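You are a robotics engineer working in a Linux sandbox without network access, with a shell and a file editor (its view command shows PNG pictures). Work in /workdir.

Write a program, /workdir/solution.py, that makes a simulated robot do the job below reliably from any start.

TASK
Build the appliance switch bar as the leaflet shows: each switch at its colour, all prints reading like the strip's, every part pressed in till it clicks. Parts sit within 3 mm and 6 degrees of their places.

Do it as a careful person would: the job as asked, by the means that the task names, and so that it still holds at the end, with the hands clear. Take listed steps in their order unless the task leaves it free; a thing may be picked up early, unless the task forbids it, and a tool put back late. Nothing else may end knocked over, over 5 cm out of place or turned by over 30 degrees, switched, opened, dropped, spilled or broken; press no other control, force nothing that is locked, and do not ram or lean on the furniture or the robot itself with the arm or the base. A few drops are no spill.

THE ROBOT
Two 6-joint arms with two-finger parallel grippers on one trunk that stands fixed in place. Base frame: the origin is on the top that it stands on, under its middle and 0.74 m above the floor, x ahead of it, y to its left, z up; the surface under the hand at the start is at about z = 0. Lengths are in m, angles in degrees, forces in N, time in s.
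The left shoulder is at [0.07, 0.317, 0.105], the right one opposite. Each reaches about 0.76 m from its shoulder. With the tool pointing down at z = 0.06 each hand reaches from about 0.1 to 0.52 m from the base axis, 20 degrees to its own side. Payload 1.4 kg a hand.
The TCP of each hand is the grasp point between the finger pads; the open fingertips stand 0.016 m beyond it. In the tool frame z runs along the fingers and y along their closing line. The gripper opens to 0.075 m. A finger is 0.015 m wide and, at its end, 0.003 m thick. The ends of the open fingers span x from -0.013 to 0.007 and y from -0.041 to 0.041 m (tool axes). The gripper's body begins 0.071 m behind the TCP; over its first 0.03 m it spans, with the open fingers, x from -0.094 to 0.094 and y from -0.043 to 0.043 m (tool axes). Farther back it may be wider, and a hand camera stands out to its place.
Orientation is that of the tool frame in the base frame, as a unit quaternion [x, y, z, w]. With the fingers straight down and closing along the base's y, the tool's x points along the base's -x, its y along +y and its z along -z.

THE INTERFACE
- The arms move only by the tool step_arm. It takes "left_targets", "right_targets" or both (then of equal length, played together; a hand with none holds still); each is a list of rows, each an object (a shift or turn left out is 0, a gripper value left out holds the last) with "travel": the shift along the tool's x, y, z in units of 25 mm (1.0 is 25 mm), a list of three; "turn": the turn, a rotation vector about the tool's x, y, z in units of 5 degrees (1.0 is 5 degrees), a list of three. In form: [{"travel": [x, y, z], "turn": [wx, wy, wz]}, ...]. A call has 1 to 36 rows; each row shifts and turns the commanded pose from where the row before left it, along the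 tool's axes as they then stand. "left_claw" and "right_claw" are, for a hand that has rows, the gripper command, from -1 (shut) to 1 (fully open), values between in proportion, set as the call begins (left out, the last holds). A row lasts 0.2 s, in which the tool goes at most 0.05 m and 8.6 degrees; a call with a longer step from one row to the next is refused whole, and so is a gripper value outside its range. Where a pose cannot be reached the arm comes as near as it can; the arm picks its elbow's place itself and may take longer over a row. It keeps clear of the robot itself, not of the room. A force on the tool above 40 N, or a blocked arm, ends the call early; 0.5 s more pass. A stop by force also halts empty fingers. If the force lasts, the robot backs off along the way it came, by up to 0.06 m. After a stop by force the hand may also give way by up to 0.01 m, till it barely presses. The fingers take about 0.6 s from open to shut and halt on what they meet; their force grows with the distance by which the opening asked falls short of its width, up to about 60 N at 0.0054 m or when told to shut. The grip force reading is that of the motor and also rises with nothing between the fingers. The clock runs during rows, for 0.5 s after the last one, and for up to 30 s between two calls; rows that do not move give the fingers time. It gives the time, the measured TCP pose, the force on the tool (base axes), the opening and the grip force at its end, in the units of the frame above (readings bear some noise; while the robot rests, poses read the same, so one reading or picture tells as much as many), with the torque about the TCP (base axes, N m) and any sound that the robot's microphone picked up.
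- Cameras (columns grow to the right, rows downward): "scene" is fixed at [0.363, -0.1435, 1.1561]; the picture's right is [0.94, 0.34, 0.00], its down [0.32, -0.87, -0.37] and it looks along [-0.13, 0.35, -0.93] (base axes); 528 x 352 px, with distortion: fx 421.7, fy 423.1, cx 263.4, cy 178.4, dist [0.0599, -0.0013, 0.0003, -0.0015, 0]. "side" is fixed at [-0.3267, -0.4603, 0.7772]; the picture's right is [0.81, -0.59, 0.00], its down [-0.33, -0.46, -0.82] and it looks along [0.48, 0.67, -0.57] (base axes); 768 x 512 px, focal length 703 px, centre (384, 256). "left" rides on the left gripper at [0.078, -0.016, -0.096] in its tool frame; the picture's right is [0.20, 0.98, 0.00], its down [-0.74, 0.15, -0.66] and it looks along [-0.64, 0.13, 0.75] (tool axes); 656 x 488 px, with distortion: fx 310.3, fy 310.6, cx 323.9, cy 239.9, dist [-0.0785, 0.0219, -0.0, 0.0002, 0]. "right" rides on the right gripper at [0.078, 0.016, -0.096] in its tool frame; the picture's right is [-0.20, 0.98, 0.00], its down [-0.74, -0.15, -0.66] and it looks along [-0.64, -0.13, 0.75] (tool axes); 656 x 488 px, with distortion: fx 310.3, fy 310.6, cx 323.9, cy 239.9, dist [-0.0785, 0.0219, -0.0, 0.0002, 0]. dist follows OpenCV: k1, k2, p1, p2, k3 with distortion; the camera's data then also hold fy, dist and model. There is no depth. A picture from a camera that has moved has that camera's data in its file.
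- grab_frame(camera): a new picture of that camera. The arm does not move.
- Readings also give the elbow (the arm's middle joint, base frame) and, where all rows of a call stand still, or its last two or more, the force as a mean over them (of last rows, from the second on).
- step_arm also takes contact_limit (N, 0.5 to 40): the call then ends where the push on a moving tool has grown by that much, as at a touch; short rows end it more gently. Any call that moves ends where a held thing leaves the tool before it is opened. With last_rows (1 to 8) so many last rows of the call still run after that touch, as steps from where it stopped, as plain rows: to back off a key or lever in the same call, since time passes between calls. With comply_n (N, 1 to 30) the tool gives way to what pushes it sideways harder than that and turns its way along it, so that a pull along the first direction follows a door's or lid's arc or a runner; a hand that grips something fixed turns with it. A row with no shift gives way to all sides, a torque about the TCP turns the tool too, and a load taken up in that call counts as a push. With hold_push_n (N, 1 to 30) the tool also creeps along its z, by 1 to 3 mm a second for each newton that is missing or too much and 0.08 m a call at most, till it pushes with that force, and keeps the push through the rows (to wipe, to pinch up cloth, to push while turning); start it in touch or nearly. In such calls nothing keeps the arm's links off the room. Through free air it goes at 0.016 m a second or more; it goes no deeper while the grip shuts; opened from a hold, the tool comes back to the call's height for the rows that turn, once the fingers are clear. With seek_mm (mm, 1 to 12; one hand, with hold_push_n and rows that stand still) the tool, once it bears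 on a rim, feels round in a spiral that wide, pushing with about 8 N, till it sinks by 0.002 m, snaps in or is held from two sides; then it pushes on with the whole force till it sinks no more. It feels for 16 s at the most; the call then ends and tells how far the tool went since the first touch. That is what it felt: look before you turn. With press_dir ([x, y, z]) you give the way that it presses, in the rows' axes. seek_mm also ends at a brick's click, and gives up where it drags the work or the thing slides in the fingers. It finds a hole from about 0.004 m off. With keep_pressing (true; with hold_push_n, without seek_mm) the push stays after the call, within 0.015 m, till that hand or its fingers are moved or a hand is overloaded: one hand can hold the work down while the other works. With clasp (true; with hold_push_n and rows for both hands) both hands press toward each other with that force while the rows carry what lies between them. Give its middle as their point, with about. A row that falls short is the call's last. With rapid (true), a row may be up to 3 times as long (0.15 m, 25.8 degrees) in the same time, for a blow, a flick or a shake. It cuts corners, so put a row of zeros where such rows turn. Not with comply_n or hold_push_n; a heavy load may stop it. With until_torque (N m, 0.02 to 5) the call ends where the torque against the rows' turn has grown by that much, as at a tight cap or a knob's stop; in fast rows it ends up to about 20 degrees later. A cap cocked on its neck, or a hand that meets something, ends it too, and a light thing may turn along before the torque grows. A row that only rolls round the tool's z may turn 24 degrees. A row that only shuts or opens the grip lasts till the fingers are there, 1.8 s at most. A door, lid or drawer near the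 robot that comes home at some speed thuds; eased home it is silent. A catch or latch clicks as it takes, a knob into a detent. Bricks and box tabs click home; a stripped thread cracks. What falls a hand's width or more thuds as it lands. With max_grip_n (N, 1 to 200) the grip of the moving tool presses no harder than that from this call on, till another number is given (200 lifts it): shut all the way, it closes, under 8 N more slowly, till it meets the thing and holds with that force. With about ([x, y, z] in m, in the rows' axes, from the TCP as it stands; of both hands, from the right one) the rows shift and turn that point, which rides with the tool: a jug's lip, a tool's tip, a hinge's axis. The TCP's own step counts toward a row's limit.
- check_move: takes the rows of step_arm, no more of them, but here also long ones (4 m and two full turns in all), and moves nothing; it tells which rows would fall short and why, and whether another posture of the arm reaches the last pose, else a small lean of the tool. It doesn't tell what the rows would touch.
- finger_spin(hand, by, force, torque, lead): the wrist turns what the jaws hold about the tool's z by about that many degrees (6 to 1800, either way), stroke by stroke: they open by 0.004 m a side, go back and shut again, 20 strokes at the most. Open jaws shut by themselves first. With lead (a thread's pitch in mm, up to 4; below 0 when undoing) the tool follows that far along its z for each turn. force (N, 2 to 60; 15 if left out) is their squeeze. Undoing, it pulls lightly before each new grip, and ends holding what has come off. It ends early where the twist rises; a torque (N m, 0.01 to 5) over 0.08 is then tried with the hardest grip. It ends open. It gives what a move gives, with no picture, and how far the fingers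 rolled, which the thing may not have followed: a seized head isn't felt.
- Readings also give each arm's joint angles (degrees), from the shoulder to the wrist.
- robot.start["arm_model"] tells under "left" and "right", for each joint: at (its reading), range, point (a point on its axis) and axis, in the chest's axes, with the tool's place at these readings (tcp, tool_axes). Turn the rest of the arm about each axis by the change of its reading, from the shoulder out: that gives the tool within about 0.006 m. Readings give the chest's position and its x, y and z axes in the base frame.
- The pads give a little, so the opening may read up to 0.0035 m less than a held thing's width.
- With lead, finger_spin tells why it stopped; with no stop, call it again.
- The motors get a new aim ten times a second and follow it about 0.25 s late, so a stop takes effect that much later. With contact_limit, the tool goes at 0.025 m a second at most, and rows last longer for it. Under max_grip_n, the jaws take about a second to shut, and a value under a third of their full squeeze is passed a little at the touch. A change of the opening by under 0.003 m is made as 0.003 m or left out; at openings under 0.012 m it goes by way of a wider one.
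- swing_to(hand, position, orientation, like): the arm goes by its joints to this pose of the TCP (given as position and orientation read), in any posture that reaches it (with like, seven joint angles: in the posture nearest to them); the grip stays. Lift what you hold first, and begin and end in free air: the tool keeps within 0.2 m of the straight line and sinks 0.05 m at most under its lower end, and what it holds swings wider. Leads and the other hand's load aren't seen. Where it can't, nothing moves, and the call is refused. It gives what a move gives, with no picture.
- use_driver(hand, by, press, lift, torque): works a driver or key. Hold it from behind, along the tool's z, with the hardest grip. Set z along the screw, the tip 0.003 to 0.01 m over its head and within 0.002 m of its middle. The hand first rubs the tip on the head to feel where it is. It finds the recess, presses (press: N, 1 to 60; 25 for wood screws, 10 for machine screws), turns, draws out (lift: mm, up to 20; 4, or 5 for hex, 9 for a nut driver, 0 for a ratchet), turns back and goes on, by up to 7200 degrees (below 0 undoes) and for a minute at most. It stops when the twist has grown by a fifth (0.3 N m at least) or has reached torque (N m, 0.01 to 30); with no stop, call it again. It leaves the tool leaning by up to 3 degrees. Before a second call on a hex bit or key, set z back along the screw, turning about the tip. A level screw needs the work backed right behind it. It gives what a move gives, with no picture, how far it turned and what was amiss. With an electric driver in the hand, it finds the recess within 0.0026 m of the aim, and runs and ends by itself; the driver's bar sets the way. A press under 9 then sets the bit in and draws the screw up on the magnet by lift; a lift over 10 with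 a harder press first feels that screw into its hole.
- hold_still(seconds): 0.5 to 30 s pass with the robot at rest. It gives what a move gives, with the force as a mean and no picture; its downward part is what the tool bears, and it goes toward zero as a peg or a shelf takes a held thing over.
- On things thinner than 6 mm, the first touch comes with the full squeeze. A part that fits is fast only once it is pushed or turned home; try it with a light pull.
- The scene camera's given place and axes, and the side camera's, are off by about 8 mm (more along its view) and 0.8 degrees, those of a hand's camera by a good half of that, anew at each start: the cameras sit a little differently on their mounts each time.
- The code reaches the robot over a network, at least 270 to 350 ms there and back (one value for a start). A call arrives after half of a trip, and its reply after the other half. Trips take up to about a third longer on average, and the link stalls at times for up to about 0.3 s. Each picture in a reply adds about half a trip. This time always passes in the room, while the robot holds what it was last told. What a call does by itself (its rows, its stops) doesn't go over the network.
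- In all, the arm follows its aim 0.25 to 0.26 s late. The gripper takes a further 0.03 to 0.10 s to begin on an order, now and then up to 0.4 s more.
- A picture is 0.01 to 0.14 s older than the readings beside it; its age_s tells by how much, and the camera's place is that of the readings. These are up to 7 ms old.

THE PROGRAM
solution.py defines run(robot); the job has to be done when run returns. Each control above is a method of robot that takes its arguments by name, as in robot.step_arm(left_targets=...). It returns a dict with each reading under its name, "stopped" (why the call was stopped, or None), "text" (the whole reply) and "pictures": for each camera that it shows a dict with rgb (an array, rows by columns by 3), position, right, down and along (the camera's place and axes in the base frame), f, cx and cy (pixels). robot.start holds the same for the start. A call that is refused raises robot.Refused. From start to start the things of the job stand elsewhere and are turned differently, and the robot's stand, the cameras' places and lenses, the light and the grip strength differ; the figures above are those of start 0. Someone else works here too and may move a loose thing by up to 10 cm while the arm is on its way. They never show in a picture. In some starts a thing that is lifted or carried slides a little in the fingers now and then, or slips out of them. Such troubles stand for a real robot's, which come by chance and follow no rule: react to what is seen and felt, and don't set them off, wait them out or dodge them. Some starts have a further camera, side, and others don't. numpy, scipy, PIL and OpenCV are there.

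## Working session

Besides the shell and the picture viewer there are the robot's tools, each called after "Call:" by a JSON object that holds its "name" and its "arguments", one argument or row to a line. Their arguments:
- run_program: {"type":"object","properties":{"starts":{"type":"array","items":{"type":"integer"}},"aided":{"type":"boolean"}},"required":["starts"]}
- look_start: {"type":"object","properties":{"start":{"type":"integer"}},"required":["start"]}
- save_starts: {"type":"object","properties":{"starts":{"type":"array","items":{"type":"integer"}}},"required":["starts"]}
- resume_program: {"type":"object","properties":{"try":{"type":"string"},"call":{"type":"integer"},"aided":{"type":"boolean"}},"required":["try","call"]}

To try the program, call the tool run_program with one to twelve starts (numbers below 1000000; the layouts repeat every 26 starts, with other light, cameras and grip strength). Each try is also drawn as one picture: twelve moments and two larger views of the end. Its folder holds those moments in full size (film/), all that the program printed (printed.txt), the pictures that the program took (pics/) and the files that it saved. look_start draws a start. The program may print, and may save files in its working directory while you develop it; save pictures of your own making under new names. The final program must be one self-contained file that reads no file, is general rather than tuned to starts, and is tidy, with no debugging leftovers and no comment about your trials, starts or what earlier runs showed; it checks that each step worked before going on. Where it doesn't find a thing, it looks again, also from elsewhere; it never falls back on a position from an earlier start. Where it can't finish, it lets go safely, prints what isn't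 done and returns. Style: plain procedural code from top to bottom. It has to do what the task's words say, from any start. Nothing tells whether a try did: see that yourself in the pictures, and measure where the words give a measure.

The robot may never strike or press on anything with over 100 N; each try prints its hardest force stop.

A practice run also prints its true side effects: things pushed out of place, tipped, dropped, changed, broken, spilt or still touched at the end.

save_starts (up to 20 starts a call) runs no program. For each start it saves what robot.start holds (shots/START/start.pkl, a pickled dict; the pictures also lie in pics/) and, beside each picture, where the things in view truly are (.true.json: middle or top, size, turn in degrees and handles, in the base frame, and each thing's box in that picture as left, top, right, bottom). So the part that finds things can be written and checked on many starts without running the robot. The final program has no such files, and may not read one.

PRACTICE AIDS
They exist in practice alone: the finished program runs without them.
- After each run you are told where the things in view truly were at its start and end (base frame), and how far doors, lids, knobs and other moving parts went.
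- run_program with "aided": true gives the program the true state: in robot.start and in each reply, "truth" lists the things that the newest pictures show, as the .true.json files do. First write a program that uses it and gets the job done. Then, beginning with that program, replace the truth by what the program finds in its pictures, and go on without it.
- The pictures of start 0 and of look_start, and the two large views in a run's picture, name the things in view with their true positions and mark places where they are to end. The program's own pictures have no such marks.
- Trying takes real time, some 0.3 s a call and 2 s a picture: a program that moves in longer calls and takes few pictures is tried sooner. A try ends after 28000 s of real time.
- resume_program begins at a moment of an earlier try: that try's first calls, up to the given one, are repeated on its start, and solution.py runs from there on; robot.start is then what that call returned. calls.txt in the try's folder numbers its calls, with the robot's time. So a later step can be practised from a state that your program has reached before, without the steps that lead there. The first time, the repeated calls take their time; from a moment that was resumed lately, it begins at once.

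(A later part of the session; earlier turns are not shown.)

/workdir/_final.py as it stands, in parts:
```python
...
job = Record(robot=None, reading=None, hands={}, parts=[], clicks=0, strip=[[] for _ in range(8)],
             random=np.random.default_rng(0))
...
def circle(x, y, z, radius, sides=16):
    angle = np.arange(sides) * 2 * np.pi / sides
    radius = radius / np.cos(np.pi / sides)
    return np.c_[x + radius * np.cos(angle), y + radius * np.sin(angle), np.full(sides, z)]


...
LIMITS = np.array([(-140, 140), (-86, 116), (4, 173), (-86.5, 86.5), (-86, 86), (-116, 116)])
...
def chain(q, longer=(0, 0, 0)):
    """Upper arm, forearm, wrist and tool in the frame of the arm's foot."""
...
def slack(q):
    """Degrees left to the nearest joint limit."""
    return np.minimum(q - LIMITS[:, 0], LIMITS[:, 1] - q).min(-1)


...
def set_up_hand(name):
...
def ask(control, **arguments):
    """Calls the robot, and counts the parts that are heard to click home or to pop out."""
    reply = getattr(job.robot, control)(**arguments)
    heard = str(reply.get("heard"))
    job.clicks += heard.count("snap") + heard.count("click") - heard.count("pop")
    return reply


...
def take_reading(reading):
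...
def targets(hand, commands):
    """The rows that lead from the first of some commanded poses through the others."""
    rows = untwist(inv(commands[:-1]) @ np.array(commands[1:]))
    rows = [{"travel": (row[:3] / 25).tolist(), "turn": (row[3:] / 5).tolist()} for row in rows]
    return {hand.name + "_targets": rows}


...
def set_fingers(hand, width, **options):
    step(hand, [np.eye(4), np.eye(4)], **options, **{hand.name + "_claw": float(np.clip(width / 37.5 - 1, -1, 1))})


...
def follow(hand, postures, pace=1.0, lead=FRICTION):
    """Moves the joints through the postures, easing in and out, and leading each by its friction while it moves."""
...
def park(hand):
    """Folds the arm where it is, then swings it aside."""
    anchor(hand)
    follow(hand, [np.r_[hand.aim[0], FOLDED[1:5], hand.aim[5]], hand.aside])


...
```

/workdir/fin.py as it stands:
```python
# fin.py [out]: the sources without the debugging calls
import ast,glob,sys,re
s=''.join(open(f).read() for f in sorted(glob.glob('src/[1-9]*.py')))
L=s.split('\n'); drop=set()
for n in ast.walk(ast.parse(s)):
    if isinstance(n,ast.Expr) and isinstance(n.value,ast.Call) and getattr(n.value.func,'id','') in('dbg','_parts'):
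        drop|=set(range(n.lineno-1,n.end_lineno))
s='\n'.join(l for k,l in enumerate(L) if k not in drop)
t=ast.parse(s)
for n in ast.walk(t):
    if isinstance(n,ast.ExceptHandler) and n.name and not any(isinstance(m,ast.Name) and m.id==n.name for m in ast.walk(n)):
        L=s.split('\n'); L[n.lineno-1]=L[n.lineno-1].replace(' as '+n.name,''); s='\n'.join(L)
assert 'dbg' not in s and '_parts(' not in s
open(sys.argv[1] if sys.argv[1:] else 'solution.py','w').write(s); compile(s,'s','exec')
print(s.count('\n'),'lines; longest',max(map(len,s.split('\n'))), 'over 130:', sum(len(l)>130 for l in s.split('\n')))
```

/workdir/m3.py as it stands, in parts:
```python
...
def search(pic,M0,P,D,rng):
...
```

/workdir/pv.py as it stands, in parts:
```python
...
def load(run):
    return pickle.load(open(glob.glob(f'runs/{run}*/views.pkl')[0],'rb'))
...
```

Call:
{"name": "run_program", "arguments": {
  "starts": [232,233,245,271,297,1005,1111,2222,3333,44444,555555,987654]
}}

```text
start 232: the program ran to its end; ended at 1316 s after 641 calls; force stops 0; side effects: none; picture: runs/054_start232/film.png
truly, at the start (base frame, m): cable grommet middle [0.298, 0.06, 0.008], turned -101.0 degrees; cable grommet middle [0.186, 0.153, 0.008], turned -163.0 degrees; grid frame middle [0.42, 0.465, 0.017], turned -90.0 degrees; red oven switch module middle [0.146, 0.052, 0.012], turned 70.0 degrees; blue fridge switch module middle [0.149, 0.295, 0.012], turned 1.0 degrees; green washer switch module middle [0.362, 0.427, 0.012], turned -165.0 degrees; yellow hood switch module middle [0.295, 0.541, 0.012], turned -76.0 degrees; fuse module middle [0.057, 0.494, 0.012], turned -155.0 degrees; fuse module middle [0.133, 0.407, 0.012], turned -166.0 degrees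; fuse module middle [0.126, -0.081, 0.012], turned 10.0 degrees; fuse module middle [0.315, 0.648, 0.012], turned 19.0 degrees; clip-on face plate middle [0.42, 0.155, 0.017], turned -90.0 degrees; red tap valve middle [0.415, -0.25, 0.035], turned -90.0 degrees; cross handle middle [0.33, -0.265, 0.007], turned -100.0 degrees; blue tap valve middle [0.415, -0.18, 0.035], turned -90.0 degrees; spout bush middle [0.33, -0.175, 0.011], turned -90.0 degrees
truly, at the end (base frame, m): cable grommet middle [0.285, 0.37, 0.024], turned -55.0 degrees; cable grommet middle [0.285, 0.25, 0.024], turned -118.0 degrees; grid frame middle [0.285, 0.31, 0.053], turned -90.0 degrees; red oven switch module middle [0.285, 0.401, 0.053], turned -90.0 degrees; blue fridge switch module middle [0.285, 0.349, 0.053], turned -90.0 degrees; green washer switch module middle [0.285, 0.297, 0.053], turned -90.0 degrees; yellow hood switch module middle [0.285, 0.245, 0.053], turned -90.0 degrees; fuse module middle [0.285, 0.375, 0.052], turned -90.0 degrees; fuse module middle [0.285, 0.271, 0.052], turned -90.0 degrees; fuse module middle [0.285, 0.219, 0.052], turned -90.0 degrees; fuse module middle [0.285, 0.323, 0.052], turned -90.0 degrees; clip-on face plate middle [0.285, 0.31, 0.062], turned -90.0 degrees; pillar base ring middle [0.245, -0.275, 0.004], turned -90.0 degrees; cross handle middle [0.33, -0.265, 0.007], turned -100.0 degrees; blue index button middle [0.245, -0.2, 0.008], turned -90.0 degrees; spout bush middle [0.33, -0.175, 0.011], turned -90.0 degrees
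Trying again, as no clear way for the arm.
Trying again, as no clear way for the arm.
Trying again, as the part did not get to its place.

start 233: the program ran to its end; ended at 1221 s after 590 calls; force stops 0; side effects: none; picture: runs/054_start233/film.png
truly, at the start (base frame, m): cable grommet middle [0.089, 0.043, 0.008], turned 158.0 degrees; cable grommet middle [0.236, 0.063, 0.008], turned 12.0 degrees; grid frame middle [0.42, 0.465, 0.017], turned -90.0 degrees; red oven switch module middle [0.31, -0.063, 0.012], turned -121.0 degrees; blue fridge switch module middle [0.208, 0.424, 0.012], turned -170.0 degrees; green washer switch module middle [0.251, 0.642, 0.012], turned 155.0 degrees; yellow hood switch module middle [0.371, 0.766, 0.012], turned 147.0 degrees; fuse module middle [0.428, 0.65, 0.012], turned -129.0 degrees; fuse module middle [0.239, 0.739, 0.012], turned 49.0 degrees; fuse module middle [0.305, 0.016, 0.012], turned -86.0 degrees; fuse module middle [0.314, 0.62, 0.012], turned 7.0 degrees; clip-on face plate middle [0.42, 0.155, 0.017], turned -90.0 degrees; red tap valve middle [0.415, -0.25, 0.035], turned -90.0 degrees; cross handle middle [0.33, -0.265, 0.007], turned -100.0 degrees; blue tap valve middle [0.415, -0.18, 0.035], turned -90.0 degrees; spout bush middle [0.33, -0.175, 0.011], turned -90.0 degrees
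truly, at the end (base frame, m): cable grommet middle [0.285, 0.25, 0.024], turned -109.0 degrees; cable grommet middle [0.285, 0.37, 0.024], turned 67.0 degrees; grid frame middle [0.285, 0.31, 0.053], turned -90.0 degrees; red oven switch module middle [0.285, 0.401, 0.053], turned -90.0 degrees; blue fridge switch module middle [0.285, 0.349, 0.053], turned -90.0 degrees; green washer switch module middle [0.285, 0.297, 0.053], turned -90.0 degrees; yellow hood switch module middle [0.285, 0.245, 0.053], turned -90.0 degrees; fuse module middle [0.285, 0.375, 0.052], turned -90.0 degrees; fuse module middle [0.285, 0.271, 0.052], turned -90.0 degrees; fuse module middle [0.285, 0.219, 0.052], turned -90.0 degrees; fuse module middle [0.285, 0.323, 0.052], turned -90.0 degrees; clip-on face plate middle [0.285, 0.31, 0.062], turned -90.0 degrees; pillar base ring middle [0.245, -0.275, 0.004], turned -90.0 degrees; cross handle middle [0.33, -0.265, 0.007], turned -100.0 degrees; blue index button middle [0.245, -0.2, 0.008], turned -90.0 degrees; spout bush middle [0.33, -0.175, 0.011], turned -90.0 degrees
Trying again, as the arm was stopped: stopped in row 11 (left hand): the held thing left the tool; the commanded pose is now the measured one.

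start 245: the program ran to its end; ended at 1361 s after 680 calls; force stops 0; side effects: none; picture: runs/054_start245/film.png
truly, at the start (base frame, m): cable grommet middle [0.351, -0.124, 0.008], turned -108.0 degrees; cable grommet middle [0.321, -0.008, 0.008], turned -79.0 degrees; grid frame middle [0.42, 0.465, 0.017], turned -90.0 degrees; red oven switch module middle [0.219, 0.095, 0.012], turned -127.0 degrees; blue fridge switch module middle [0.31, 0.601, 0.012], turned 63.0 degrees; green washer switch module middle [0.365, 0.47, 0.012], turned -128.0 degrees; yellow hood switch module middle [0.036, 0.628, 0.012], turned -68.0 degrees; fuse module middle [0.391, 0.702, 0.012], turned 146.0 degrees; fuse module middle [0.088, 0.546, 0.012], turned -8.0 degrees; fuse module middle [0.203, -0.067, 0.012], turned -92.0 degrees; fuse module middle [0.131, 0.387, 0.012], turned -63.0 degrees; clip-on face plate middle [0.42, 0.155, 0.017], turned -90.0 degrees; red tap valve middle [0.415, -0.25, 0.035], turned -90.0 degrees; cross handle middle [0.33, -0.265, 0.007], turned -100.0 degrees; blue tap valve middle [0.415, -0.18, 0.035], turned -90.0 degrees; spout bush middle [0.33, -0.175, 0.011], turned -90.0 degrees
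truly, at the end (base frame, m): cable grommet middle [0.285, 0.37, 0.024], turned -64.0 degrees; cable grommet middle [0.285, 0.25, 0.024], turned -36.0 degrees; grid frame middle [0.285, 0.31, 0.053], turned -90.0 degrees; red oven switch module middle [0.285, 0.401, 0.053], turned -90.0 degrees; blue fridge switch module middle [0.285, 0.349, 0.053], turned -90.0 degrees; green washer switch module middle [0.285, 0.297, 0.053], turned -90.0 degrees; yellow hood switch module middle [0.285, 0.245, 0.053], turned -90.0 degrees; fuse module middle [0.285, 0.323, 0.052], turned -90.0 degrees; fuse module middle [0.285, 0.375, 0.052], turned -90.0 degrees; fuse module middle [0.285, 0.219, 0.052], turned -90.0 degrees; fuse module middle [0.285, 0.271, 0.052], turned -90.0 degrees; clip-on face plate middle [0.285, 0.31, 0.062], turned -90.0 degrees; pillar base ring middle [0.245, -0.275, 0.004], turned -90.0 degrees; cross handle middle [0.33, -0.265, 0.007], turned -100.0 degrees; blue index button middle [0.245, -0.2, 0.008], turned -90.0 degrees; spout bush middle [0.33, -0.175, 0.011], turned -90.0 degrees
Trying again, as the fingers did not get round the part.
Trying again, as no clear way for the arm.
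Trying again, as no clear way for the arm.
Trying again, as no clear way for the arm.
Trying again, as no clear way for the arm.
Trying again, as the arm fell short.
Trying again, as no clear way for the arm.
Trying again, as no clear way for the arm.
Trying again, as no clear way for the arm.
Trying again, as no clear way for the arm.
Trying again, as no clear way for the arm.
Trying again, as no clear way for the arm.
Trying again, as no clear way for the arm.
Trying again, as no clear way for the arm.
Trying again, as no clear way for the arm.
Trying again, as no clear way for the arm.
Trying again, as no clear way for the arm.
Trying again, as no clear way for the arm.
Trying again, as no clear way for the arm.
Trying again, as no clear way for the arm.

start 271: the program ran to its end; ended at 1270 s after 646 calls; force stops 0; side effects: none; picture: runs/054_start271/film.png
truly, at the start (base frame, m): cable grommet middle [0.351, -0.124, 0.008], turned -108.0 degrees; cable grommet middle [0.321, -0.008, 0.008], turned -79.0 degrees; grid frame middle [0.42, 0.465, 0.017], turned -90.0 degrees; red oven switch module middle [0.219, 0.095, 0.012], turned -127.0 degrees; blue fridge switch module middle [0.31, 0.601, 0.012], turned 63.0 degrees; green washer switch module middle [0.365, 0.47, 0.012], turned -128.0 degrees; yellow hood switch module middle [0.036, 0.628, 0.012], turned -68.0 degrees; fuse module middle [0.391, 0.702, 0.012], turned 146.0 degrees; fuse module middle [0.088, 0.546, 0.012], turned -8.0 degrees; fuse module middle [0.203, -0.067, 0.012], turned -92.0 degrees; fuse module middle [0.131, 0.387, 0.012], turned -63.0 degrees; clip-on face plate middle [0.42, 0.155, 0.017], turned -90.0 degrees; red tap valve middle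 [0.415, -0.25, 0.035], turned -90.0 degrees; cross handle middle [0.33, -0.265, 0.007], turned -100.0 degrees; blue tap valve middle [0.415, -0.18, 0.035], turned -90.0 degrees; spout bush middle [0.33, -0.175, 0.011], turned -90.0 degrees
truly, at the end (base frame, m): cable grommet middle [0.285, 0.37, 0.024], turned -64.0 degrees; cable grommet middle [0.285, 0.25, 0.024], turned -36.0 degrees; grid frame middle [0.285, 0.31, 0.053], turned -90.0 degrees; red oven switch module middle [0.285, 0.401, 0.053], turned -90.0 degrees; blue fridge switch module middle [0.285, 0.349, 0.053], turned -90.0 degrees; green washer switch module middle [0.285, 0.297, 0.053], turned -90.0 degrees; yellow hood switch module middle [0.285, 0.245, 0.053], turned -90.0 degrees; fuse module middle [0.285, 0.323, 0.052], turned -90.0 degrees; fuse module middle [0.285, 0.375, 0.052], turned -90.0 degrees; fuse module middle [0.285, 0.219, 0.052], turned -90.0 degrees; fuse module middle [0.285, 0.271, 0.052], turned -90.0 degrees; clip-on face plate middle [0.285, 0.31, 0.062], turned -91.0 degrees; pillar base ring middle [0.245, -0.275, 0.004], turned -90.0 degrees; cross handle middle [0.33, -0.265, 0.007], turned -100.0 degrees; blue index button middle [0.245, -0.2, 0.008], turned -90.0 degrees; spout bush middle [0.33, -0.175, 0.011], turned -90.0 degrees
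Trying again, as the fingers did not get round the part.
Trying again, as no clear way for the arm.
Trying again, as no clear way for the arm.
Trying again, as no clear way for the arm.
Trying again, as no clear way for the arm.
Trying again, as no clear way for the arm.
Trying again, as no clear way for the arm.
Trying again, as no clear way for the arm.
Trying again, as no clear way for the arm.
Trying again, as no clear way for the arm.
Trying again, as no clear way for the arm.
Trying again, as no clear way for the arm.
Trying again, as no clear way for the arm.
Trying again, as no clear way for the arm.
Trying again, as no clear way for the arm.
Trying again, as no clear way for the arm.

start 297: the program ran to its end; ended at 1162 s after 590 calls; force stops 0; side effects: none; picture: runs/054_start297/film.png
truly, at the start (base frame, m): cable grommet middle [0.351, -0.124, 0.008], turned -108.0 degrees; cable grommet middle [0.321, -0.008, 0.008], turned -79.0 degrees; grid frame middle [0.42, 0.465, 0.017], turned -90.0 degrees; red oven switch module middle [0.219, 0.095, 0.012], turned -127.0 degrees; blue fridge switch module middle [0.31, 0.601, 0.012], turned 63.0 degrees; green washer switch module middle [0.365, 0.47, 0.012], turned -128.0 degrees; yellow hood switch module middle [0.036, 0.628, 0.012], turned -68.0 degrees; fuse module middle [0.391, 0.702, 0.012], turned 146.0 degrees; fuse module middle [0.088, 0.546, 0.012], turned -8.0 degrees; fuse module middle [0.203, -0.067, 0.012], turned -92.0 degrees; fuse module middle [0.131, 0.387, 0.012], turned -63.0 degrees; clip-on face plate middle [0.42, 0.155, 0.017], turned -90.0 degrees; red tap valve middle [0.415, -0.25, 0.035], turned -90.0 degrees; cross handle middle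 [0.33, -0.265, 0.007], turned -100.0 degrees; blue tap valve middle [0.415, -0.18, 0.035], turned -90.0 degrees; spout bush middle [0.33, -0.175, 0.011], turned -90.0 degrees
truly, at the end (base frame, m): cable grommet middle [0.285, 0.37, 0.024], turned -64.0 degrees; cable grommet middle [0.285, 0.25, 0.024], turned -36.0 degrees; grid frame middle [0.285, 0.31, 0.053], turned -90.0 degrees; red oven switch module middle [0.285, 0.401, 0.053], turned -90.0 degrees; blue fridge switch module middle [0.285, 0.349, 0.053], turned -90.0 degrees; green washer switch module middle [0.285, 0.297, 0.053], turned -90.0 degrees; yellow hood switch module middle [0.285, 0.245, 0.053], turned -90.0 degrees; fuse module middle [0.285, 0.323, 0.052], turned -90.0 degrees; fuse module middle [0.285, 0.375, 0.052], turned -90.0 degrees; fuse module middle [0.285, 0.219, 0.052], turned -90.0 degrees; fuse module middle [0.285, 0.271, 0.052], turned -90.0 degrees; clip-on face plate middle [0.285, 0.31, 0.062], turned -90.0 degrees; pillar base ring middle [0.245, -0.275, 0.004], turned -90.0 degrees; cross handle middle [0.33, -0.265, 0.007], turned -100.0 degrees; blue index button middle [0.245, -0.2, 0.008], turned -90.0 degrees; spout bush middle [0.33, -0.175, 0.011], turned -90.0 degrees
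Trying again, as no clear way for the arm.
Trying again, as no clear way for the arm.
Trying again, as no clear way for the arm.
Trying again, as no clear way for the arm.
Trying again, as no clear way for the arm.
Trying again, as no clear way for the arm.

start 1005: the program ran to its end; ended at 1381 s after 674 calls; force stops 0; side effects: none; picture: runs/054_start1005/film.png
truly, at the start (base frame, m): cable grommet middle [0.415, -0.299, 0.008], turned -47.0 degrees; cable grommet middle [0.191, -0.089, 0.008], turned 111.0 degrees; grid frame middle [0.42, 0.265, 0.017], turned -90.0 degrees; red oven switch module middle [0.339, -0.287, 0.012], turned -149.0 degrees; blue fridge switch module middle [0.294, 0.294, 0.012], turned 23.0 degrees; green washer switch module middle [0.167, 0.305, 0.012], turned -98.0 degrees; yellow hood switch module middle [0.428, 0.53, 0.012], turned -71.0 degrees; fuse module middle [0.144, 0.218, 0.012], turned -156.0 degrees; fuse module middle [0.135, 0.134, 0.012], turned 82.0 degrees; fuse module middle [0.279, -0.072, 0.012], turned 174.0 degrees; fuse module middle [0.262, 0.466, 0.012], turned 89.0 degrees; clip-on face plate middle [0.419, -0.05, 0.017], turned -91.0 degrees; blue tap valve middle [0.415, -0.38, 0.035], turned -90.0 degrees; spout bush middle [0.33, -0.375, 0.011], turned -90.0 degrees; valve shroud middle [0.255, -0.325, 0.017], turned -90.0 degrees; red tap valve middle [0.415, -0.45, 0.035], turned -90.0 degrees
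truly, at the end (base frame, m): cable grommet middle [0.285, 0.17, 0.024], turned 13.0 degrees; cable grommet middle [0.285, 0.05, 0.024], turned -173.0 degrees; grid frame middle [0.285, 0.11, 0.053], turned -90.0 degrees; red oven switch module middle [0.285, 0.201, 0.053], turned -90.0 degrees; blue fridge switch module middle [0.285, 0.149, 0.053], turned -90.0 degrees; green washer switch module middle [0.285, 0.097, 0.053], turned -90.0 degrees; yellow hood switch module middle [0.285, 0.045, 0.053], turned -90.0 degrees; fuse module middle [0.285, 0.175, 0.052], turned -90.0 degrees; fuse module middle [0.285, 0.123, 0.052], turned -90.0 degrees; fuse module middle [0.285, 0.019, 0.052], turned -90.0 degrees; fuse module middle [0.285, 0.071, 0.052], turned -90.0 degrees; clip-on face plate middle [0.285, 0.11, 0.062], turned -90.0 degrees; valve shroud middle [0.255, -0.325, 0.017], turned -90.0 degrees; spout bush middle [0.33, -0.375, 0.011], turned -90.0 degrees; blue index button middle [0.245, -0.4, 0.008], turned -90.0 degrees; blue tap valve middle [0.415, -0.38, 0.035], turned -90.0 degrees
Trying again, as the arm was stopped: stopped in row 6 (left hand): the held thing left the tool; the commanded pose is now the measured one.

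start 1111: the program ran to its end; ended at 1075 s after 555 calls; force stops 0; side effects: none; picture: runs/054_start1111/film.png
truly, at the start (base frame, m): cable grommet middle [0.169, 0.238, 0.008], turned 169.0 degrees; cable grommet middle [0.286, 0.03, 0.008], turned -85.0 degrees; grid frame middle [0.42, 0.465, 0.017], turned -90.0 degrees; red oven switch module middle [0.343, -0.048, 0.012], turned -95.0 degrees; blue fridge switch module middle [0.206, 0.314, 0.012], turned 167.0 degrees; green washer switch module middle [0.28, 0.702, 0.012], turned -45.0 degrees; yellow hood switch module middle [0.039, 0.613, 0.012], turned 172.0 degrees; fuse module middle [0.236, 0.532, 0.012], turned 59.0 degrees; fuse module middle [0.135, 0.621, 0.012], turned -3.0 degrees; fuse module middle [0.255, 0.109, 0.012], turned -18.0 degrees; fuse module middle [0.306, 0.563, 0.012], turned 75.0 degrees; clip-on face plate middle [0.42, 0.155, 0.017], turned -90.0 degrees; red tap valve middle [0.415, -0.25, 0.035], turned -90.0 degrees; cross handle middle [0.33, -0.265, 0.007], turned -100.0 degrees; blue tap valve middle [0.415, -0.18, 0.035], turned -90.0 degrees; spout bush middle [0.33, -0.175, 0.011], turned -90.0 degrees
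truly, at the end (base frame, m): cable grommet middle [0.285, 0.37, 0.024], turned -42.0 degrees; grid frame middle [0.285, 0.31, 0.053], turned -90.0 degrees; red oven switch module middle [0.285, 0.401, 0.053], turned -90.0 degrees; blue fridge switch module middle [0.285, 0.349, 0.053], turned -90.0 degrees; green washer switch module middle [0.285, 0.297, 0.053], turned -90.0 degrees; yellow hood switch module middle [0.285, 0.245, 0.053], turned -90.0 degrees; fuse module middle [0.285, 0.375, 0.052], turned -89.0 degrees; fuse module middle [0.285, 0.323, 0.052], turned -90.0 degrees; fuse module middle [0.285, 0.219, 0.052], turned -90.0 degrees; fuse module middle [0.285, 0.271, 0.052], turned -90.0 degrees; clip-on face plate middle [0.285, 0.31, 0.062], turned -90.0 degrees; pillar base ring middle [0.245, -0.275, 0.004], turned -90.0 degrees; cross handle middle [0.33, -0.265, 0.007], turned -100.0 degrees; blue index button middle [0.245, -0.2, 0.008], turned -90.0 degrees; spout bush middle [0.33, -0.175, 0.011], turned -90.0 degrees; red tap valve middle [0.415, -0.25, 0.035], turned -90.0 degrees

start 2222: the program ran to its end; ended at 1174 s after 567 calls; force stops 0; side effects: none; picture: runs/054_start2222/film.png
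truly, at the start (base frame, m): cable grommet middle [0.201, 0.227, 0.008], turned 150.0 degrees; cable grommet middle [0.272, -0.008, 0.008], turned -129.0 degrees; grid frame middle [0.42, 0.465, 0.017], turned -90.0 degrees; red oven switch module middle [0.209, 0.04, 0.012], turned 20.0 degrees; blue fridge switch module middle [0.153, 0.629, 0.012], turned -72.0 degrees; green washer switch module middle [0.318, 0.545, 0.012], turned 60.0 degrees; yellow hood switch module middle [0.228, 0.634, 0.012], turned -3.0 degrees; fuse module middle [0.179, 0.378, 0.012], turned -17.0 degrees; fuse module middle [0.345, 0.693, 0.012], turned -73.0 degrees; fuse module middle [0.323, -0.07, 0.012], turned -96.0 degrees; fuse module middle [0.1, 0.7, 0.012], turned 47.0 degrees; clip-on face plate middle [0.42, 0.155, 0.017], turned -90.0 degrees; red tap valve middle [0.415, -0.25, 0.035], turned -90.0 degrees; cross handle middle [0.33, -0.265, 0.007], turned -100.0 degrees; blue tap valve middle [0.415, -0.18, 0.035], turned -90.0 degrees; spout bush middle [0.33, -0.175, 0.011], turned -90.0 degrees
truly, at the end (base frame, m): cable grommet middle [0.285, 0.25, 0.024], turned 150.0 degrees; cable grommet middle [0.285, 0.37, 0.024], turned -81.0 degrees; grid frame middle [0.285, 0.31, 0.053], turned -90.0 degrees; red oven switch module middle [0.285, 0.401, 0.053], turned -90.0 degrees; blue fridge switch module middle [0.285, 0.349, 0.053], turned -90.0 degrees; green washer switch module middle [0.285, 0.297, 0.053], turned -90.0 degrees; yellow hood switch module middle [0.285, 0.245, 0.053], turned -90.0 degrees; fuse module middle [0.285, 0.375, 0.052], turned -90.0 degrees; fuse module middle [0.285, 0.323, 0.052], turned -90.0 degrees; fuse module middle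 [0.285, 0.219, 0.052], turned -90.0 degrees; fuse module middle [0.285, 0.271, 0.052], turned -90.0 degrees; clip-on face plate middle [0.285, 0.31, 0.062], turned -90.0 degrees; pillar base ring middle [0.245, -0.275, 0.004], turned -90.0 degrees; cross handle middle [0.33, -0.265, 0.007], turned -100.0 degrees; blue index button middle [0.245, -0.2, 0.008], turned -90.0 degrees; spout bush middle [0.33, -0.175, 0.011], turned -90.0 degrees

start 3333: the program ran to its end; ended at 1314 s after 638 calls; force stops 0; side effects: none; picture: runs/054_start3333/film.png
truly, at the start (base frame, m): cable grommet middle [0.147, 0.09, 0.008], turned -5.0 degrees; cable grommet middle [0.09, -0.164, 0.008], turned -85.0 degrees; grid frame middle [0.42, 0.265, 0.017], turned -90.0 degrees; red oven switch module middle [0.103, 0.022, 0.012], turned -117.0 degrees; blue fridge switch module middle [0.211, 0.454, 0.012], turned 26.0 degrees; green washer switch module middle [0.126, 0.206, 0.012], turned 88.0 degrees; yellow hood switch module middle [0.262, 0.336, 0.012], turned -68.0 degrees; fuse module middle [0.359, 0.142, 0.012], turned -170.0 degrees; fuse module middle [0.333, 0.39, 0.012], turned 63.0 degrees; fuse module middle [0.426, -0.288, 0.012], turned 74.0 degrees; fuse module middle [0.21, 0.193, 0.012], turned -10.0 degrees; clip-on face plate middle [0.42, -0.045, 0.017], turned -90.0 degrees; blue tap valve middle [0.415, -0.38, 0.035], turned -90.0 degrees; spout bush middle [0.33, -0.375, 0.011], turned -90.0 degrees; valve shroud middle [0.255, -0.325, 0.017], turned -90.0 degrees; red tap valve middle [0.415, -0.45, 0.035], turned -90.0 degrees
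truly, at the end (base frame, m): cable grommet middle [0.285, 0.05, 0.024], turned 161.0 degrees; cable grommet middle [0.285, 0.17, 0.024], turned 47.0 degrees; grid frame middle [0.285, 0.11, 0.053], turned -90.0 degrees; red oven switch module middle [0.285, 0.201, 0.053], turned -90.0 degrees; blue fridge switch module middle [0.285, 0.149, 0.053], turned -90.0 degrees; green washer switch module middle [0.285, 0.097, 0.053], turned -90.0 degrees; yellow hood switch module middle [0.285, 0.045, 0.053], turned -90.0 degrees; fuse module middle [0.285, 0.071, 0.052], turned -90.0 degrees; fuse module middle [0.285, 0.175, 0.052], turned -90.0 degrees; fuse module middle [0.285, 0.019, 0.052], turned -90.0 degrees; fuse module middle [0.285, 0.123, 0.052], turned -90.0 degrees; clip-on face plate middle [0.285, 0.11, 0.062], turned -90.0 degrees; valve shroud middle [0.255, -0.325, 0.017], turned -90.0 degrees; spout bush middle [0.33, -0.375, 0.011], turned -90.0 degrees; blue index button middle [0.245, -0.4, 0.008], turned -90.0 degrees; blue tap valve middle [0.415, -0.38, 0.035], turned -90.0 degrees
Trying again, as no clear way for the arm.
Trying again, as the arm was stopped: stopped in row 7 (left hand): the held thing left the tool; the commanded pose is now the measured one.

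start 44444: the program ran to its end; ended at 1138 s after 580 calls; force stops 0; side effects: none; picture: runs/054_start44444/film.png
truly, at the start (base frame, m): cable grommet middle [0.28, 0.032, 0.008], turned -111.0 degrees; cable grommet middle [0.196, 0.202, 0.008], turned -129.0 degrees; grid frame middle [0.42, 0.465, 0.017], turned -90.0 degrees; red oven switch module middle [0.267, 0.125, 0.012], turned -75.0 degrees; blue fridge switch module middle [0.357, 0.646, 0.012], turned -50.0 degrees; green washer switch module middle [0.199, 0.494, 0.012], turned -7.0 degrees; yellow hood switch module middle [0.236, 0.636, 0.012], turned -64.0 degrees; fuse module middle [0.357, 0.718, 0.012], turned 165.0 degrees; fuse module middle [0.053, 0.487, 0.012], turned 68.0 degrees; fuse module middle [0.424, -0.086, 0.012], turned -86.0 degrees; fuse module middle [0.131, 0.723, 0.012], turned 24.0 degrees; clip-on face plate middle [0.42, 0.155, 0.017], turned -90.0 degrees; red tap valve middle [0.415, -0.25, 0.035], turned -90.0 degrees; cross handle middle [0.33, -0.265, 0.007], turned -100.0 degrees; blue tap valve middle [0.415, -0.18, 0.035], turned -90.0 degrees; spout bush middle [0.33, -0.175, 0.011], turned -90.0 degrees
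truly, at the end (base frame, m): cable grommet middle [0.285, 0.37, 0.024], turned -68.0 degrees; cable grommet middle [0.285, 0.25, 0.024], turned -109.0 degrees; grid frame middle [0.285, 0.31, 0.053], turned -90.0 degrees; red oven switch module middle [0.285, 0.401, 0.053], turned -90.0 degrees; blue fridge switch module middle [0.285, 0.349, 0.053], turned -90.0 degrees; green washer switch module middle [0.285, 0.297, 0.053], turned -90.0 degrees; yellow hood switch module middle [0.285, 0.245, 0.053], turned -90.0 degrees; fuse module middle [0.285, 0.271, 0.052], turned -90.0 degrees; fuse module middle [0.285, 0.375, 0.052], turned -90.0 degrees; fuse module middle [0.285, 0.219, 0.052], turned -90.0 degrees; fuse module middle [0.285, 0.323, 0.052], turned -90.0 degrees; clip-on face plate middle [0.285, 0.31, 0.062], turned -90.0 degrees; pillar base ring middle [0.245, -0.275, 0.004], turned -90.0 degrees; cross handle middle [0.33, -0.265, 0.007], turned -100.0 degrees; blue index button middle [0.245, -0.2, 0.008], turned -90.0 degrees; spout bush middle [0.33, -0.175, 0.011], turned -90.0 degrees
Trying again, as the part can't be got at.
Trying again, as the part can't be got at.

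start 555555: the program ran to its end; ended at 1176 s after 585 calls; force stops 0; side effects: none; picture: runs/054_start555555/film.png
truly, at the start (base frame, m): cable grommet middle [0.246, -0.063, 0.008], turned 52.0 degrees; cable grommet middle [0.337, 0.002, 0.008], turned -151.0 degrees; grid frame middle [0.42, 0.465, 0.017], turned -90.0 degrees; red oven switch module middle [0.202, 0.155, 0.012], turned 113.0 degrees; blue fridge switch module middle [0.288, 0.535, 0.012], turned 135.0 degrees; green washer switch module middle [0.359, 0.493, 0.012], turned -13.0 degrees; yellow hood switch module middle [0.229, 0.73, 0.012], turned -177.0 degrees; fuse module middle [0.105, 0.556, 0.012], turned -6.0 degrees; fuse module middle [0.372, 0.646, 0.012], turned -80.0 degrees; fuse module middle [0.29, 0.063, 0.012], turned -107.0 degrees; fuse module middle [0.165, 0.319, 0.012], turned -41.0 degrees; clip-on face plate middle [0.42, 0.155, 0.017], turned -90.0 degrees; red tap valve middle [0.415, -0.25, 0.035], turned -90.0 degrees; cross handle middle [0.33, -0.265, 0.007], turned -100.0 degrees; blue tap valve middle [0.415, -0.18, 0.035], turned -90.0 degrees; spout bush middle [0.33, -0.175, 0.011], turned -90.0 degrees
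truly, at the end (base frame, m): cable grommet middle [0.285, 0.37, 0.024], turned 104.0 degrees; cable grommet middle [0.285, 0.25, 0.024], turned -106.0 degrees; grid frame middle [0.285, 0.31, 0.053], turned -90.0 degrees; red oven switch module middle [0.285, 0.401, 0.053], turned -90.0 degrees; blue fridge switch module middle [0.285, 0.349, 0.053], turned -90.0 degrees; green washer switch module middle [0.285, 0.297, 0.053], turned -90.0 degrees; yellow hood switch module middle [0.285, 0.245, 0.053], turned -90.0 degrees; fuse module middle [0.285, 0.323, 0.052], turned -90.0 degrees; fuse module middle [0.285, 0.271, 0.052], turned -90.0 degrees; fuse module middle [0.285, 0.219, 0.052], turned -90.0 degrees; fuse module middle [0.285, 0.375, 0.052], turned -90.0 degrees; clip-on face plate middle [0.285, 0.31, 0.062], turned -90.0 degrees; pillar base ring middle [0.245, -0.275, 0.004], turned -90.0 degrees; cross handle middle [0.33, -0.265, 0.007], turned -100.0 degrees; blue index button middle [0.245, -0.2, 0.008], turned -90.0 degrees; spout bush middle [0.33, -0.175, 0.011], turned -90.0 degrees
Trying again, as the arm was stopped: stopped in row 10 (left hand): the held thing left the tool; the commanded pose is now the measured one.

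start 987654: the program ran to its end; ended at 1244 s after 614 calls; force stops 0; side effects: none; picture: runs/054_start987654/film.png
truly, at the start (base frame, m): cable grommet middle [0.269, -0.035, 0.008], turned -57.0 degrees; cable grommet middle [0.327, 0.089, 0.008], turned -161.0 degrees; grid frame middle [0.42, 0.465, 0.017], turned -90.0 degrees; red oven switch module middle [0.259, 0.082, 0.012], turned 168.0 degrees; blue fridge switch module middle [0.337, 0.606, 0.012], turned 158.0 degrees; green washer switch module middle [0.284, 0.686, 0.012], turned -102.0 degrees; yellow hood switch module middle [0.275, 0.517, 0.012], turned 30.0 degrees; fuse module middle [0.139, 0.472, 0.012], turned 46.0 degrees; fuse module middle [0.414, 0.669, 0.012], turned -2.0 degrees; fuse module middle [0.363, -0.077, 0.012], turned 57.0 degrees; fuse module middle [0.251, 0.592, 0.012], turned 48.0 degrees; clip-on face plate middle [0.42, 0.155, 0.017], turned -90.0 degrees; red tap valve middle [0.415, -0.25, 0.035], turned -90.0 degrees; cross handle middle [0.33, -0.265, 0.007], turned -100.0 degrees; blue tap valve middle [0.415, -0.18, 0.035], turned -90.0 degrees; spout bush middle [0.33, -0.175, 0.011], turned -90.0 degrees
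truly, at the end (base frame, m): cable grommet middle [0.285, 0.37, 0.024], turned 3.0 degrees; cable grommet middle [0.285, 0.25, 0.024], turned -114.0 degrees; grid frame middle [0.285, 0.31, 0.053], turned -90.0 degrees; red oven switch module middle [0.285, 0.401, 0.053], turned -90.0 degrees; blue fridge switch module middle [0.285, 0.349, 0.053], turned -90.0 degrees; green washer switch module middle [0.285, 0.297, 0.053], turned -90.0 degrees; yellow hood switch module middle [0.285, 0.245, 0.053], turned -90.0 degrees; fuse module middle [0.285, 0.375, 0.052], turned -90.0 degrees; fuse module middle [0.285, 0.271, 0.052], turned -90.0 degrees; fuse module middle [0.285, 0.219, 0.052], turned -90.0 degrees; fuse module middle [0.285, 0.323, 0.052], turned -90.0 degrees; clip-on face plate middle [0.285, 0.31, 0.062], turned -90.0 degrees; pillar base ring middle [0.245, -0.275, 0.004], turned -90.0 degrees; cross handle middle [0.33, -0.265, 0.007], turned -100.0 degrees; blue index button middle [0.245, -0.2, 0.008], turned -90.0 degrees; spout bush middle [0.33, -0.175, 0.011], turned -90.0 degrees
Trying again, as the arm was stopped: stopped in row 11 (left hand): the held thing left the tool; the commanded pose is now the measured one.
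```

```bash
cd /workdir; cat > rf3.py <<'EOF'
import glob,re,numpy as np,pickle
np.set_printoptions(suppress=True,linewidth=200,precision=1)
R=[];A=[]
for f in glob.glob('runs/0[3-5]*/dev.txt'):
    for l in open(f):
        m=re.search(r'REFUSED \[([^]]*)\]',l)
        if m: R.append([float(x) for x in m[1].split()])
        m=re.search(r" q \[([^]]*)\]",l)
        if m and ('look' in l or 'arrive' in l) and len(m[1].split())==6: A.append([float(x) for x in m[1].split()])
R=np.array(R);A=np.array(A);print(R.shape,A.shape)
pickle.dump((R,A),open('rf3.pkl','wb'))
import matplotlib; matplotlib.use('Agg'); import matplotlib.pyplot as P
f,ax=P.subplots(2,3,figsize=(15,9))
B=A[A[:,2]>110]
for a,(i,j) in zip(ax.flat,[(2,3),(1,2),(1,3),(4,5),(2,4),(0,2)]):
    a.plot(B[:,i],B[:,j],'.',ms=2,c='g');a.plot(R[:,i],R[:,j],'x',c='r');a.set_xlabel('q%d'%i);a.set_ylabel('q%d'%j)
P.tight_layout();P.savefig('v/a.png',dpi=80)
EOF
python rf3.py; python sm.py 054 | cut -c1-420; grep -h "fall short" runs/*/dev.txt | head -3 | cut -c1-400
```

```text
(302, 6) (24510, 6)
054_start1005 .GRO ..GRO .GRI ..!slip@40 ...BLU ...RED ..GRE ......YEL ..FUS ....FUS ..FUS ..FUS ..PLA  real time 783 cpu 56 mem 230 
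054_start1111 .GRO .GRO .GRI nograsp@30 shove@30 recons ...YEL ...RED ..BLU .....GRE ..FUS ..FUS ..FUS ....FUS .PLA  real time 655 cpu 49 mem 251 
054_start2222 .GRO .GRO .GRI ...GRE ..YEL ...BLU .......RED ...FUS ..FUS ..FUS ..FUS .PLA  real time 652 cpu 41 mem 244 
054_start232 .GRO .GRO .GRI nograsp@35 ...GRE ..RED shove@55 !no clear way for arm@55 shove@55 !no clear way for arm@55 shove@55 nograsp@57 ....YEL .shove@71 ...BLU .FUS ..!did not get to its pla@93 .lost@95 ..FUS ...FUS ....FUS .PLA  real time 738 cpu 69 mem 235 
054_start233 .lost@19 ..GRO .lost@28 recons .GRO .GRI ...GRE ...BLU ..RED ......YEL ..FUS ..!slip@95 .FUS ..FUS ..FUS .PLA  real time 712 cpu 48 mem 232 
054_start245 .GRO .GRO .GRI ...GRE .!fingers did not get ro@39 ...b RED ...BLU .....YEL .FUS .!no clear way for arm@81 ..FUS .!no clear way for arm@88 .!no clear way for arm@88 .!no clear way for arm@88 shove@88 !arm fell short@89 ....FUS .!no clear way for arm@103 shove@103 !no clear way for arm@103 .!no clear way for arm@104 .!no clear way for arm@104 .!no clear way for arm@104 shove@104 !no clear way for arm@104 s
054_start271 nograsp@10 .GRO .GRO .GRI .!fingers did not get ro@30 ...RED ...GRE ...BLU ......YEL .FUS .!no clear way for arm@83 ..FUS .!no clear way for arm@90 .!no clear way for arm@90 .!no clear way for arm@90 shove@90 !no clear way for arm@90 ....FUS .!no clear way for arm@101 shove@101 !no clear way for arm@101 .!no clear way for arm@104 .!no clear way for arm@104 .!no clear way for arm@104 shove@104 !no clear w
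054_start297 .GRO .GRO .GRI ...BLU ...RED .!no clear way for arm@49 ....GRE .....YEL .FUS ..FUS .!no clear way for arm@88 .!no clear way for arm@88 .!no clear way for arm@88 shove@88 !no clear way for arm@88 ....FUS .!no clear way for arm@100 shove@100 lost@102 ..FUS .PLA  real time 676 cpu 57 mem 232 
054_start3333 .GRO ..GRO .GRI ..GRE ..RED ....YEL ..BLU .!no clear way for arm@73 ...FUS ...FUS .!slip@96 ..FUS ....FUS ..PLA  real time 750 cpu 57 mem 230 
054_start44444 .GRO nograsp@17 !can't be got atx2@17 .recons .GRO .GRI ...RED ...GRE ...BLU .....YEL ...b FUS ..FUS ..FUS ....FUS .PLA  real time 676 cpu 54 mem 248 
054_start555555 .GRO .lost@15 .GRO .GRI ..BLU ...GRE ...RED ...YEL ...FUS ....FUS ..FUS ...!slip@103 ...FUS .PLA  real time 662 cpu 42 mem 222 
054_start987654 .GRO .GRO .GRI ...b YEL ...b RED ....BLU .....!slip@76 ..GRE ..FUS ...FUS ..FUS ..FUS .PLA  real time 712 cpu 43 mem 233 Traceback (most recent call last):
  File "/workdir/rf3.py", line 12, in <module>
    import matplotlib; matplotlib.use('Agg'); import matplotlib.pyplot as P
    ^^^^^^^^^^^^^^^^^
ModuleNotFoundError: No module named 'matplotlib'
```

```bash
cd /workdir; cat > rf4.py <<'EOF'
import numpy as np,pickle,cv2
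R,A=pickle.load(open('rf3.pkl','rb'))
B=A[A[:,2]>110]
ims=[]
for (i,j) in [(2,3),(1,2),(1,3),(4,5),(2,4),(0,2)]:
    im=np.full((400,420,3),255,np.uint8); al=np.r_[B,R]
    lo=al.min(0)-2;hi=al.max(0)+2
    p=lambda q:(int(30+(q[i]-lo[i])/(hi[i]-lo[i])*380),int(375-(q[j]-lo[j])/(hi[j]-lo[j])*365))
    for q in B: cv2.circle(im,p(q),1,(0,160,0),-1)
    for q in R: cv2.circle(im,p(q),2,(0,0,255),-1)
    cv2.putText(im,'x q%d %d..%d  y q%d %d..%d'%(i,lo[i],hi[i],j,lo[j],hi[j]),(20,394),0,0.5,(0,0,0))
    ims.append(im)
cv2.imwrite('v/a.png',np.vstack([np.hstack(ims[:3]),np.hstack(ims[3:])]))
EOF
python rf4.py
```

```text
(no output)
```

View /workdir/v/a.png

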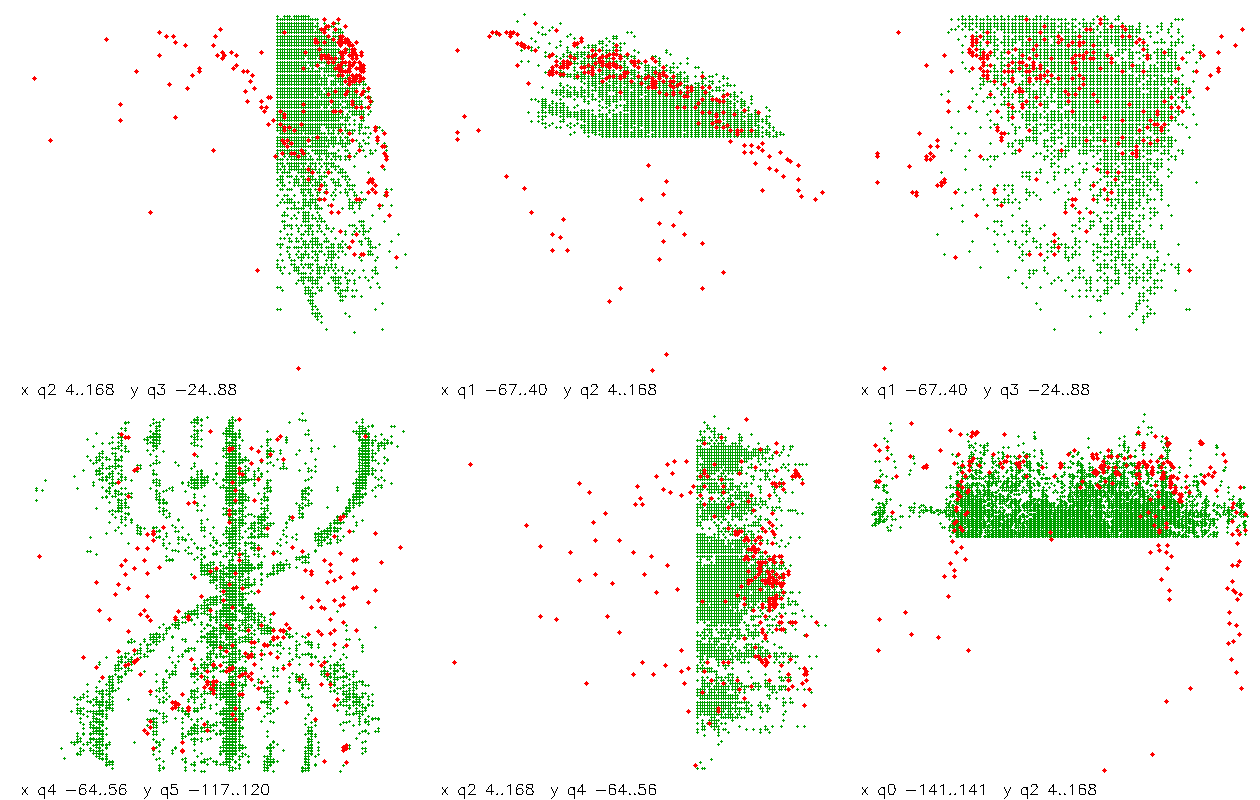

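```bash
cd /workdir; cat > pr1.py <<'EOF'


def run(robot):
    import pickle
    job.robot, job.reading = robot, robot.start
    for name in ("left", "right"):
        set_up_hand(name)
    take_reading(robot.start)
    for hand in job.hands.values():
        park(hand)
    hand = job.hands["left"]
    follow(hand, [np.array([0, -15, 115, 70, 0, 0.0])])
    rng = np.random.default_rng(1); out = []
    def ok(q):
        t = (hand.foot @ chain(q)[3]); r = norm(t[:2, 3] - hand.foot[:2, 3])
        return slack(q) > 1 and 8 < t[2, 3] < 160 and r < 210 and t[2, 2] < -0.5
    for k in range(500):
        while True:
            q = rng.uniform((-130, -50, 80, 10, -55, -112), (135, 40, 165, 86, 55, 112))
            if ok(q): break
        path = list(np.linspace(hand.aim, q, 9)[1:])
        while len(path) < 36:
            for _ in range(300):
                n = np.clip(path[-1] + rng.normal(0, 1, 6) * (7, 5, 5, 6, 7, 10), LIMITS[:, 0] + 1.1, LIMITS[:, 1] - 1.1)
                if ok(n): break
            else: n = path[-1]
            path.append(n)
        path = np.array(path)
        if k % 100 == 0:
            set_fingers(hand, (75, 0, 54, 38, 75)[k // 100])
        try:
            text = ask("check_move", **targets(hand, [hand.command, *hand.foot @ chain(path)[3]]))["text"]
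        except robot.Refused as e:
            text = 'REFUSED %s' % e
        out.append((path, text, hand.width))
    pickle.dump((out, hand.foot), open('probe.pkl', 'wb'))
EOF
python fin.py _final.py; cat _final.py pr1.py > solution.py
```

```text
1977 lines; longest 120 over 130: 0
```

Call:
{"name": "run_program", "arguments": {
  "starts": [11]
}}

```text
start 11: the program ran to its end; ended at 199 s after 510 calls; force stops 0; side effects: none; picture: runs/055_start11/film.png
truly, at the start (base frame, m): cable grommet middle [0.351, -0.124, 0.008], turned -108.0 degrees; cable grommet middle [0.321, -0.008, 0.008], turned -79.0 degrees; grid frame middle [0.42, 0.465, 0.017], turned -90.0 degrees; red oven switch module middle [0.219, 0.095, 0.012], turned -127.0 degrees; blue fridge switch module middle [0.31, 0.601, 0.012], turned 63.0 degrees; green washer switch module middle [0.365, 0.47, 0.012], turned -128.0 degrees; yellow hood switch module middle [0.036, 0.628, 0.012], turned -68.0 degrees; fuse module middle [0.391, 0.702, 0.012], turned 146.0 degrees; fuse module middle [0.088, 0.546, 0.012], turned -8.0 degrees; fuse module middle [0.203, -0.067, 0.012], turned -92.0 degrees; fuse module middle [0.131, 0.387, 0.012], turned -63.0 degrees; clip-on face plate middle [0.42, 0.155, 0.017], turned -90.0 degrees; red tap valve middle [0.415, -0.25, 0.035], turned -90.0 degrees; cross handle middle [0.33, -0.265, 0.007], turned -100.0 degrees; blue tap valve middle [0.415, -0.18, 0.035], turned -90.0 degrees; spout bush middle [0.33, -0.175, 0.011], turned -90.0 degrees
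truly, at the end (base frame, m): cable grommet middle [0.351, -0.124, 0.008], turned -108.0 degrees; cable grommet middle [0.321, -0.008, 0.008], turned -79.0 degrees; grid frame middle [0.42, 0.465, 0.017], turned -90.0 degrees; red oven switch module middle [0.219, 0.095, 0.012], turned -127.0 degrees; blue fridge switch module middle [0.31, 0.601, 0.012], turned 63.0 degrees; green washer switch module middle [0.365, 0.47, 0.012], turned -128.0 degrees; yellow hood switch module middle [0.036, 0.628, 0.012], turned -68.0 degrees; fuse module middle [0.391, 0.702, 0.012], turned 146.0 degrees; fuse module middle [0.088, 0.546, 0.012], turned -8.0 degrees; fuse module middle [0.203, -0.067, 0.012], turned -92.0 degrees; fuse module middle [0.131, 0.387, 0.012], turned -63.0 degrees; clip-on face plate middle [0.42, 0.155, 0.017], turned -90.0 degrees; pillar base ring middle [0.245, -0.275, 0.004], turned -90.0 degrees; cross handle middle [0.33, -0.265, 0.007], turned -100.0 degrees; blue index button middle [0.245, -0.2, 0.008], turned -90.0 degrees; spout bush middle [0.33, -0.175, 0.011], turned -90.0 degrees
```

```bash
cd /workdir; cp _final.py solution.py; python - <<'EOF'
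import pickle,re,collections
out,foot=pickle.load(open('runs/055_start11/probe.pkl','rb'))
for p,t,w in out[:7]: print(w,t[:700]);print()
print(collections.Counter(t[:20] for p,t,w in out))
EOF
```

```text
74.89999999999999 every row is in reach

74.89999999999999 left hand would fall short: row 6, 7, 8, 9, 10, 11, 12, 13, 14, 29, 30 (row 6: the arm would meet the robot's body; short by 0.04 m and 10.0 degrees; another posture of the arm reaches the last pose)

74.89999999999999 left hand would fall short: row 6, 7, 8, 9, 10, 13, 14, 15, 16, 17, 18, 19, 20, 21, 22, 23, 24, 25, 26, 27, 28, 29, 30, 31, 32, 33, 34, 35, 36 (row 6: the arm would meet the robot's body; short by 0.019 m and 8.0 degrees; no clear posture reaches the last pose from here)

74.89999999999999 left hand would fall short: row 16 (row 16: the arm would meet the robot's body; short by 0.008 m and 6.0 degrees; another posture of the arm reaches the last pose)

74.89999999999999 left hand would fall short: row 5, 6, 7, 8, 9, 10, 11, 12, 13, 14, 15, 16, 17, 18, 21, 22, 23, 24, 25, 26, 27, 28, 29, 30, 31, 32, 33, 34, 35, 36 (row 5: the arm would meet the robot's body; short by 0.022 m and 5.0 degrees; another posture of the arm reaches the last pose)

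74.89999999999999 left hand would fall short: row 5, 6, 7, 8, 9, 10, 11, 12, 13, 14, 15, 16, 17, 18, 19, 20, 21, 22, 23, 24, 25, 26, 27, 28, 29, 30, 31, 32, 33, 34, 35, 36 (row 5: the arm would meet the robot's body; short by 0.01 m and 2.0 degrees; no clear posture reaches the last pose from here)

74.89999999999999 left hand would fall short: row 33, 34, 35 (row 33: the arm would meet the robot's body; short by 0.012 m and 8.0 degrees; another posture of the arm reaches the last pose)

Counter({'left hand would fall': 483, 'every row is in reac': 17})
```

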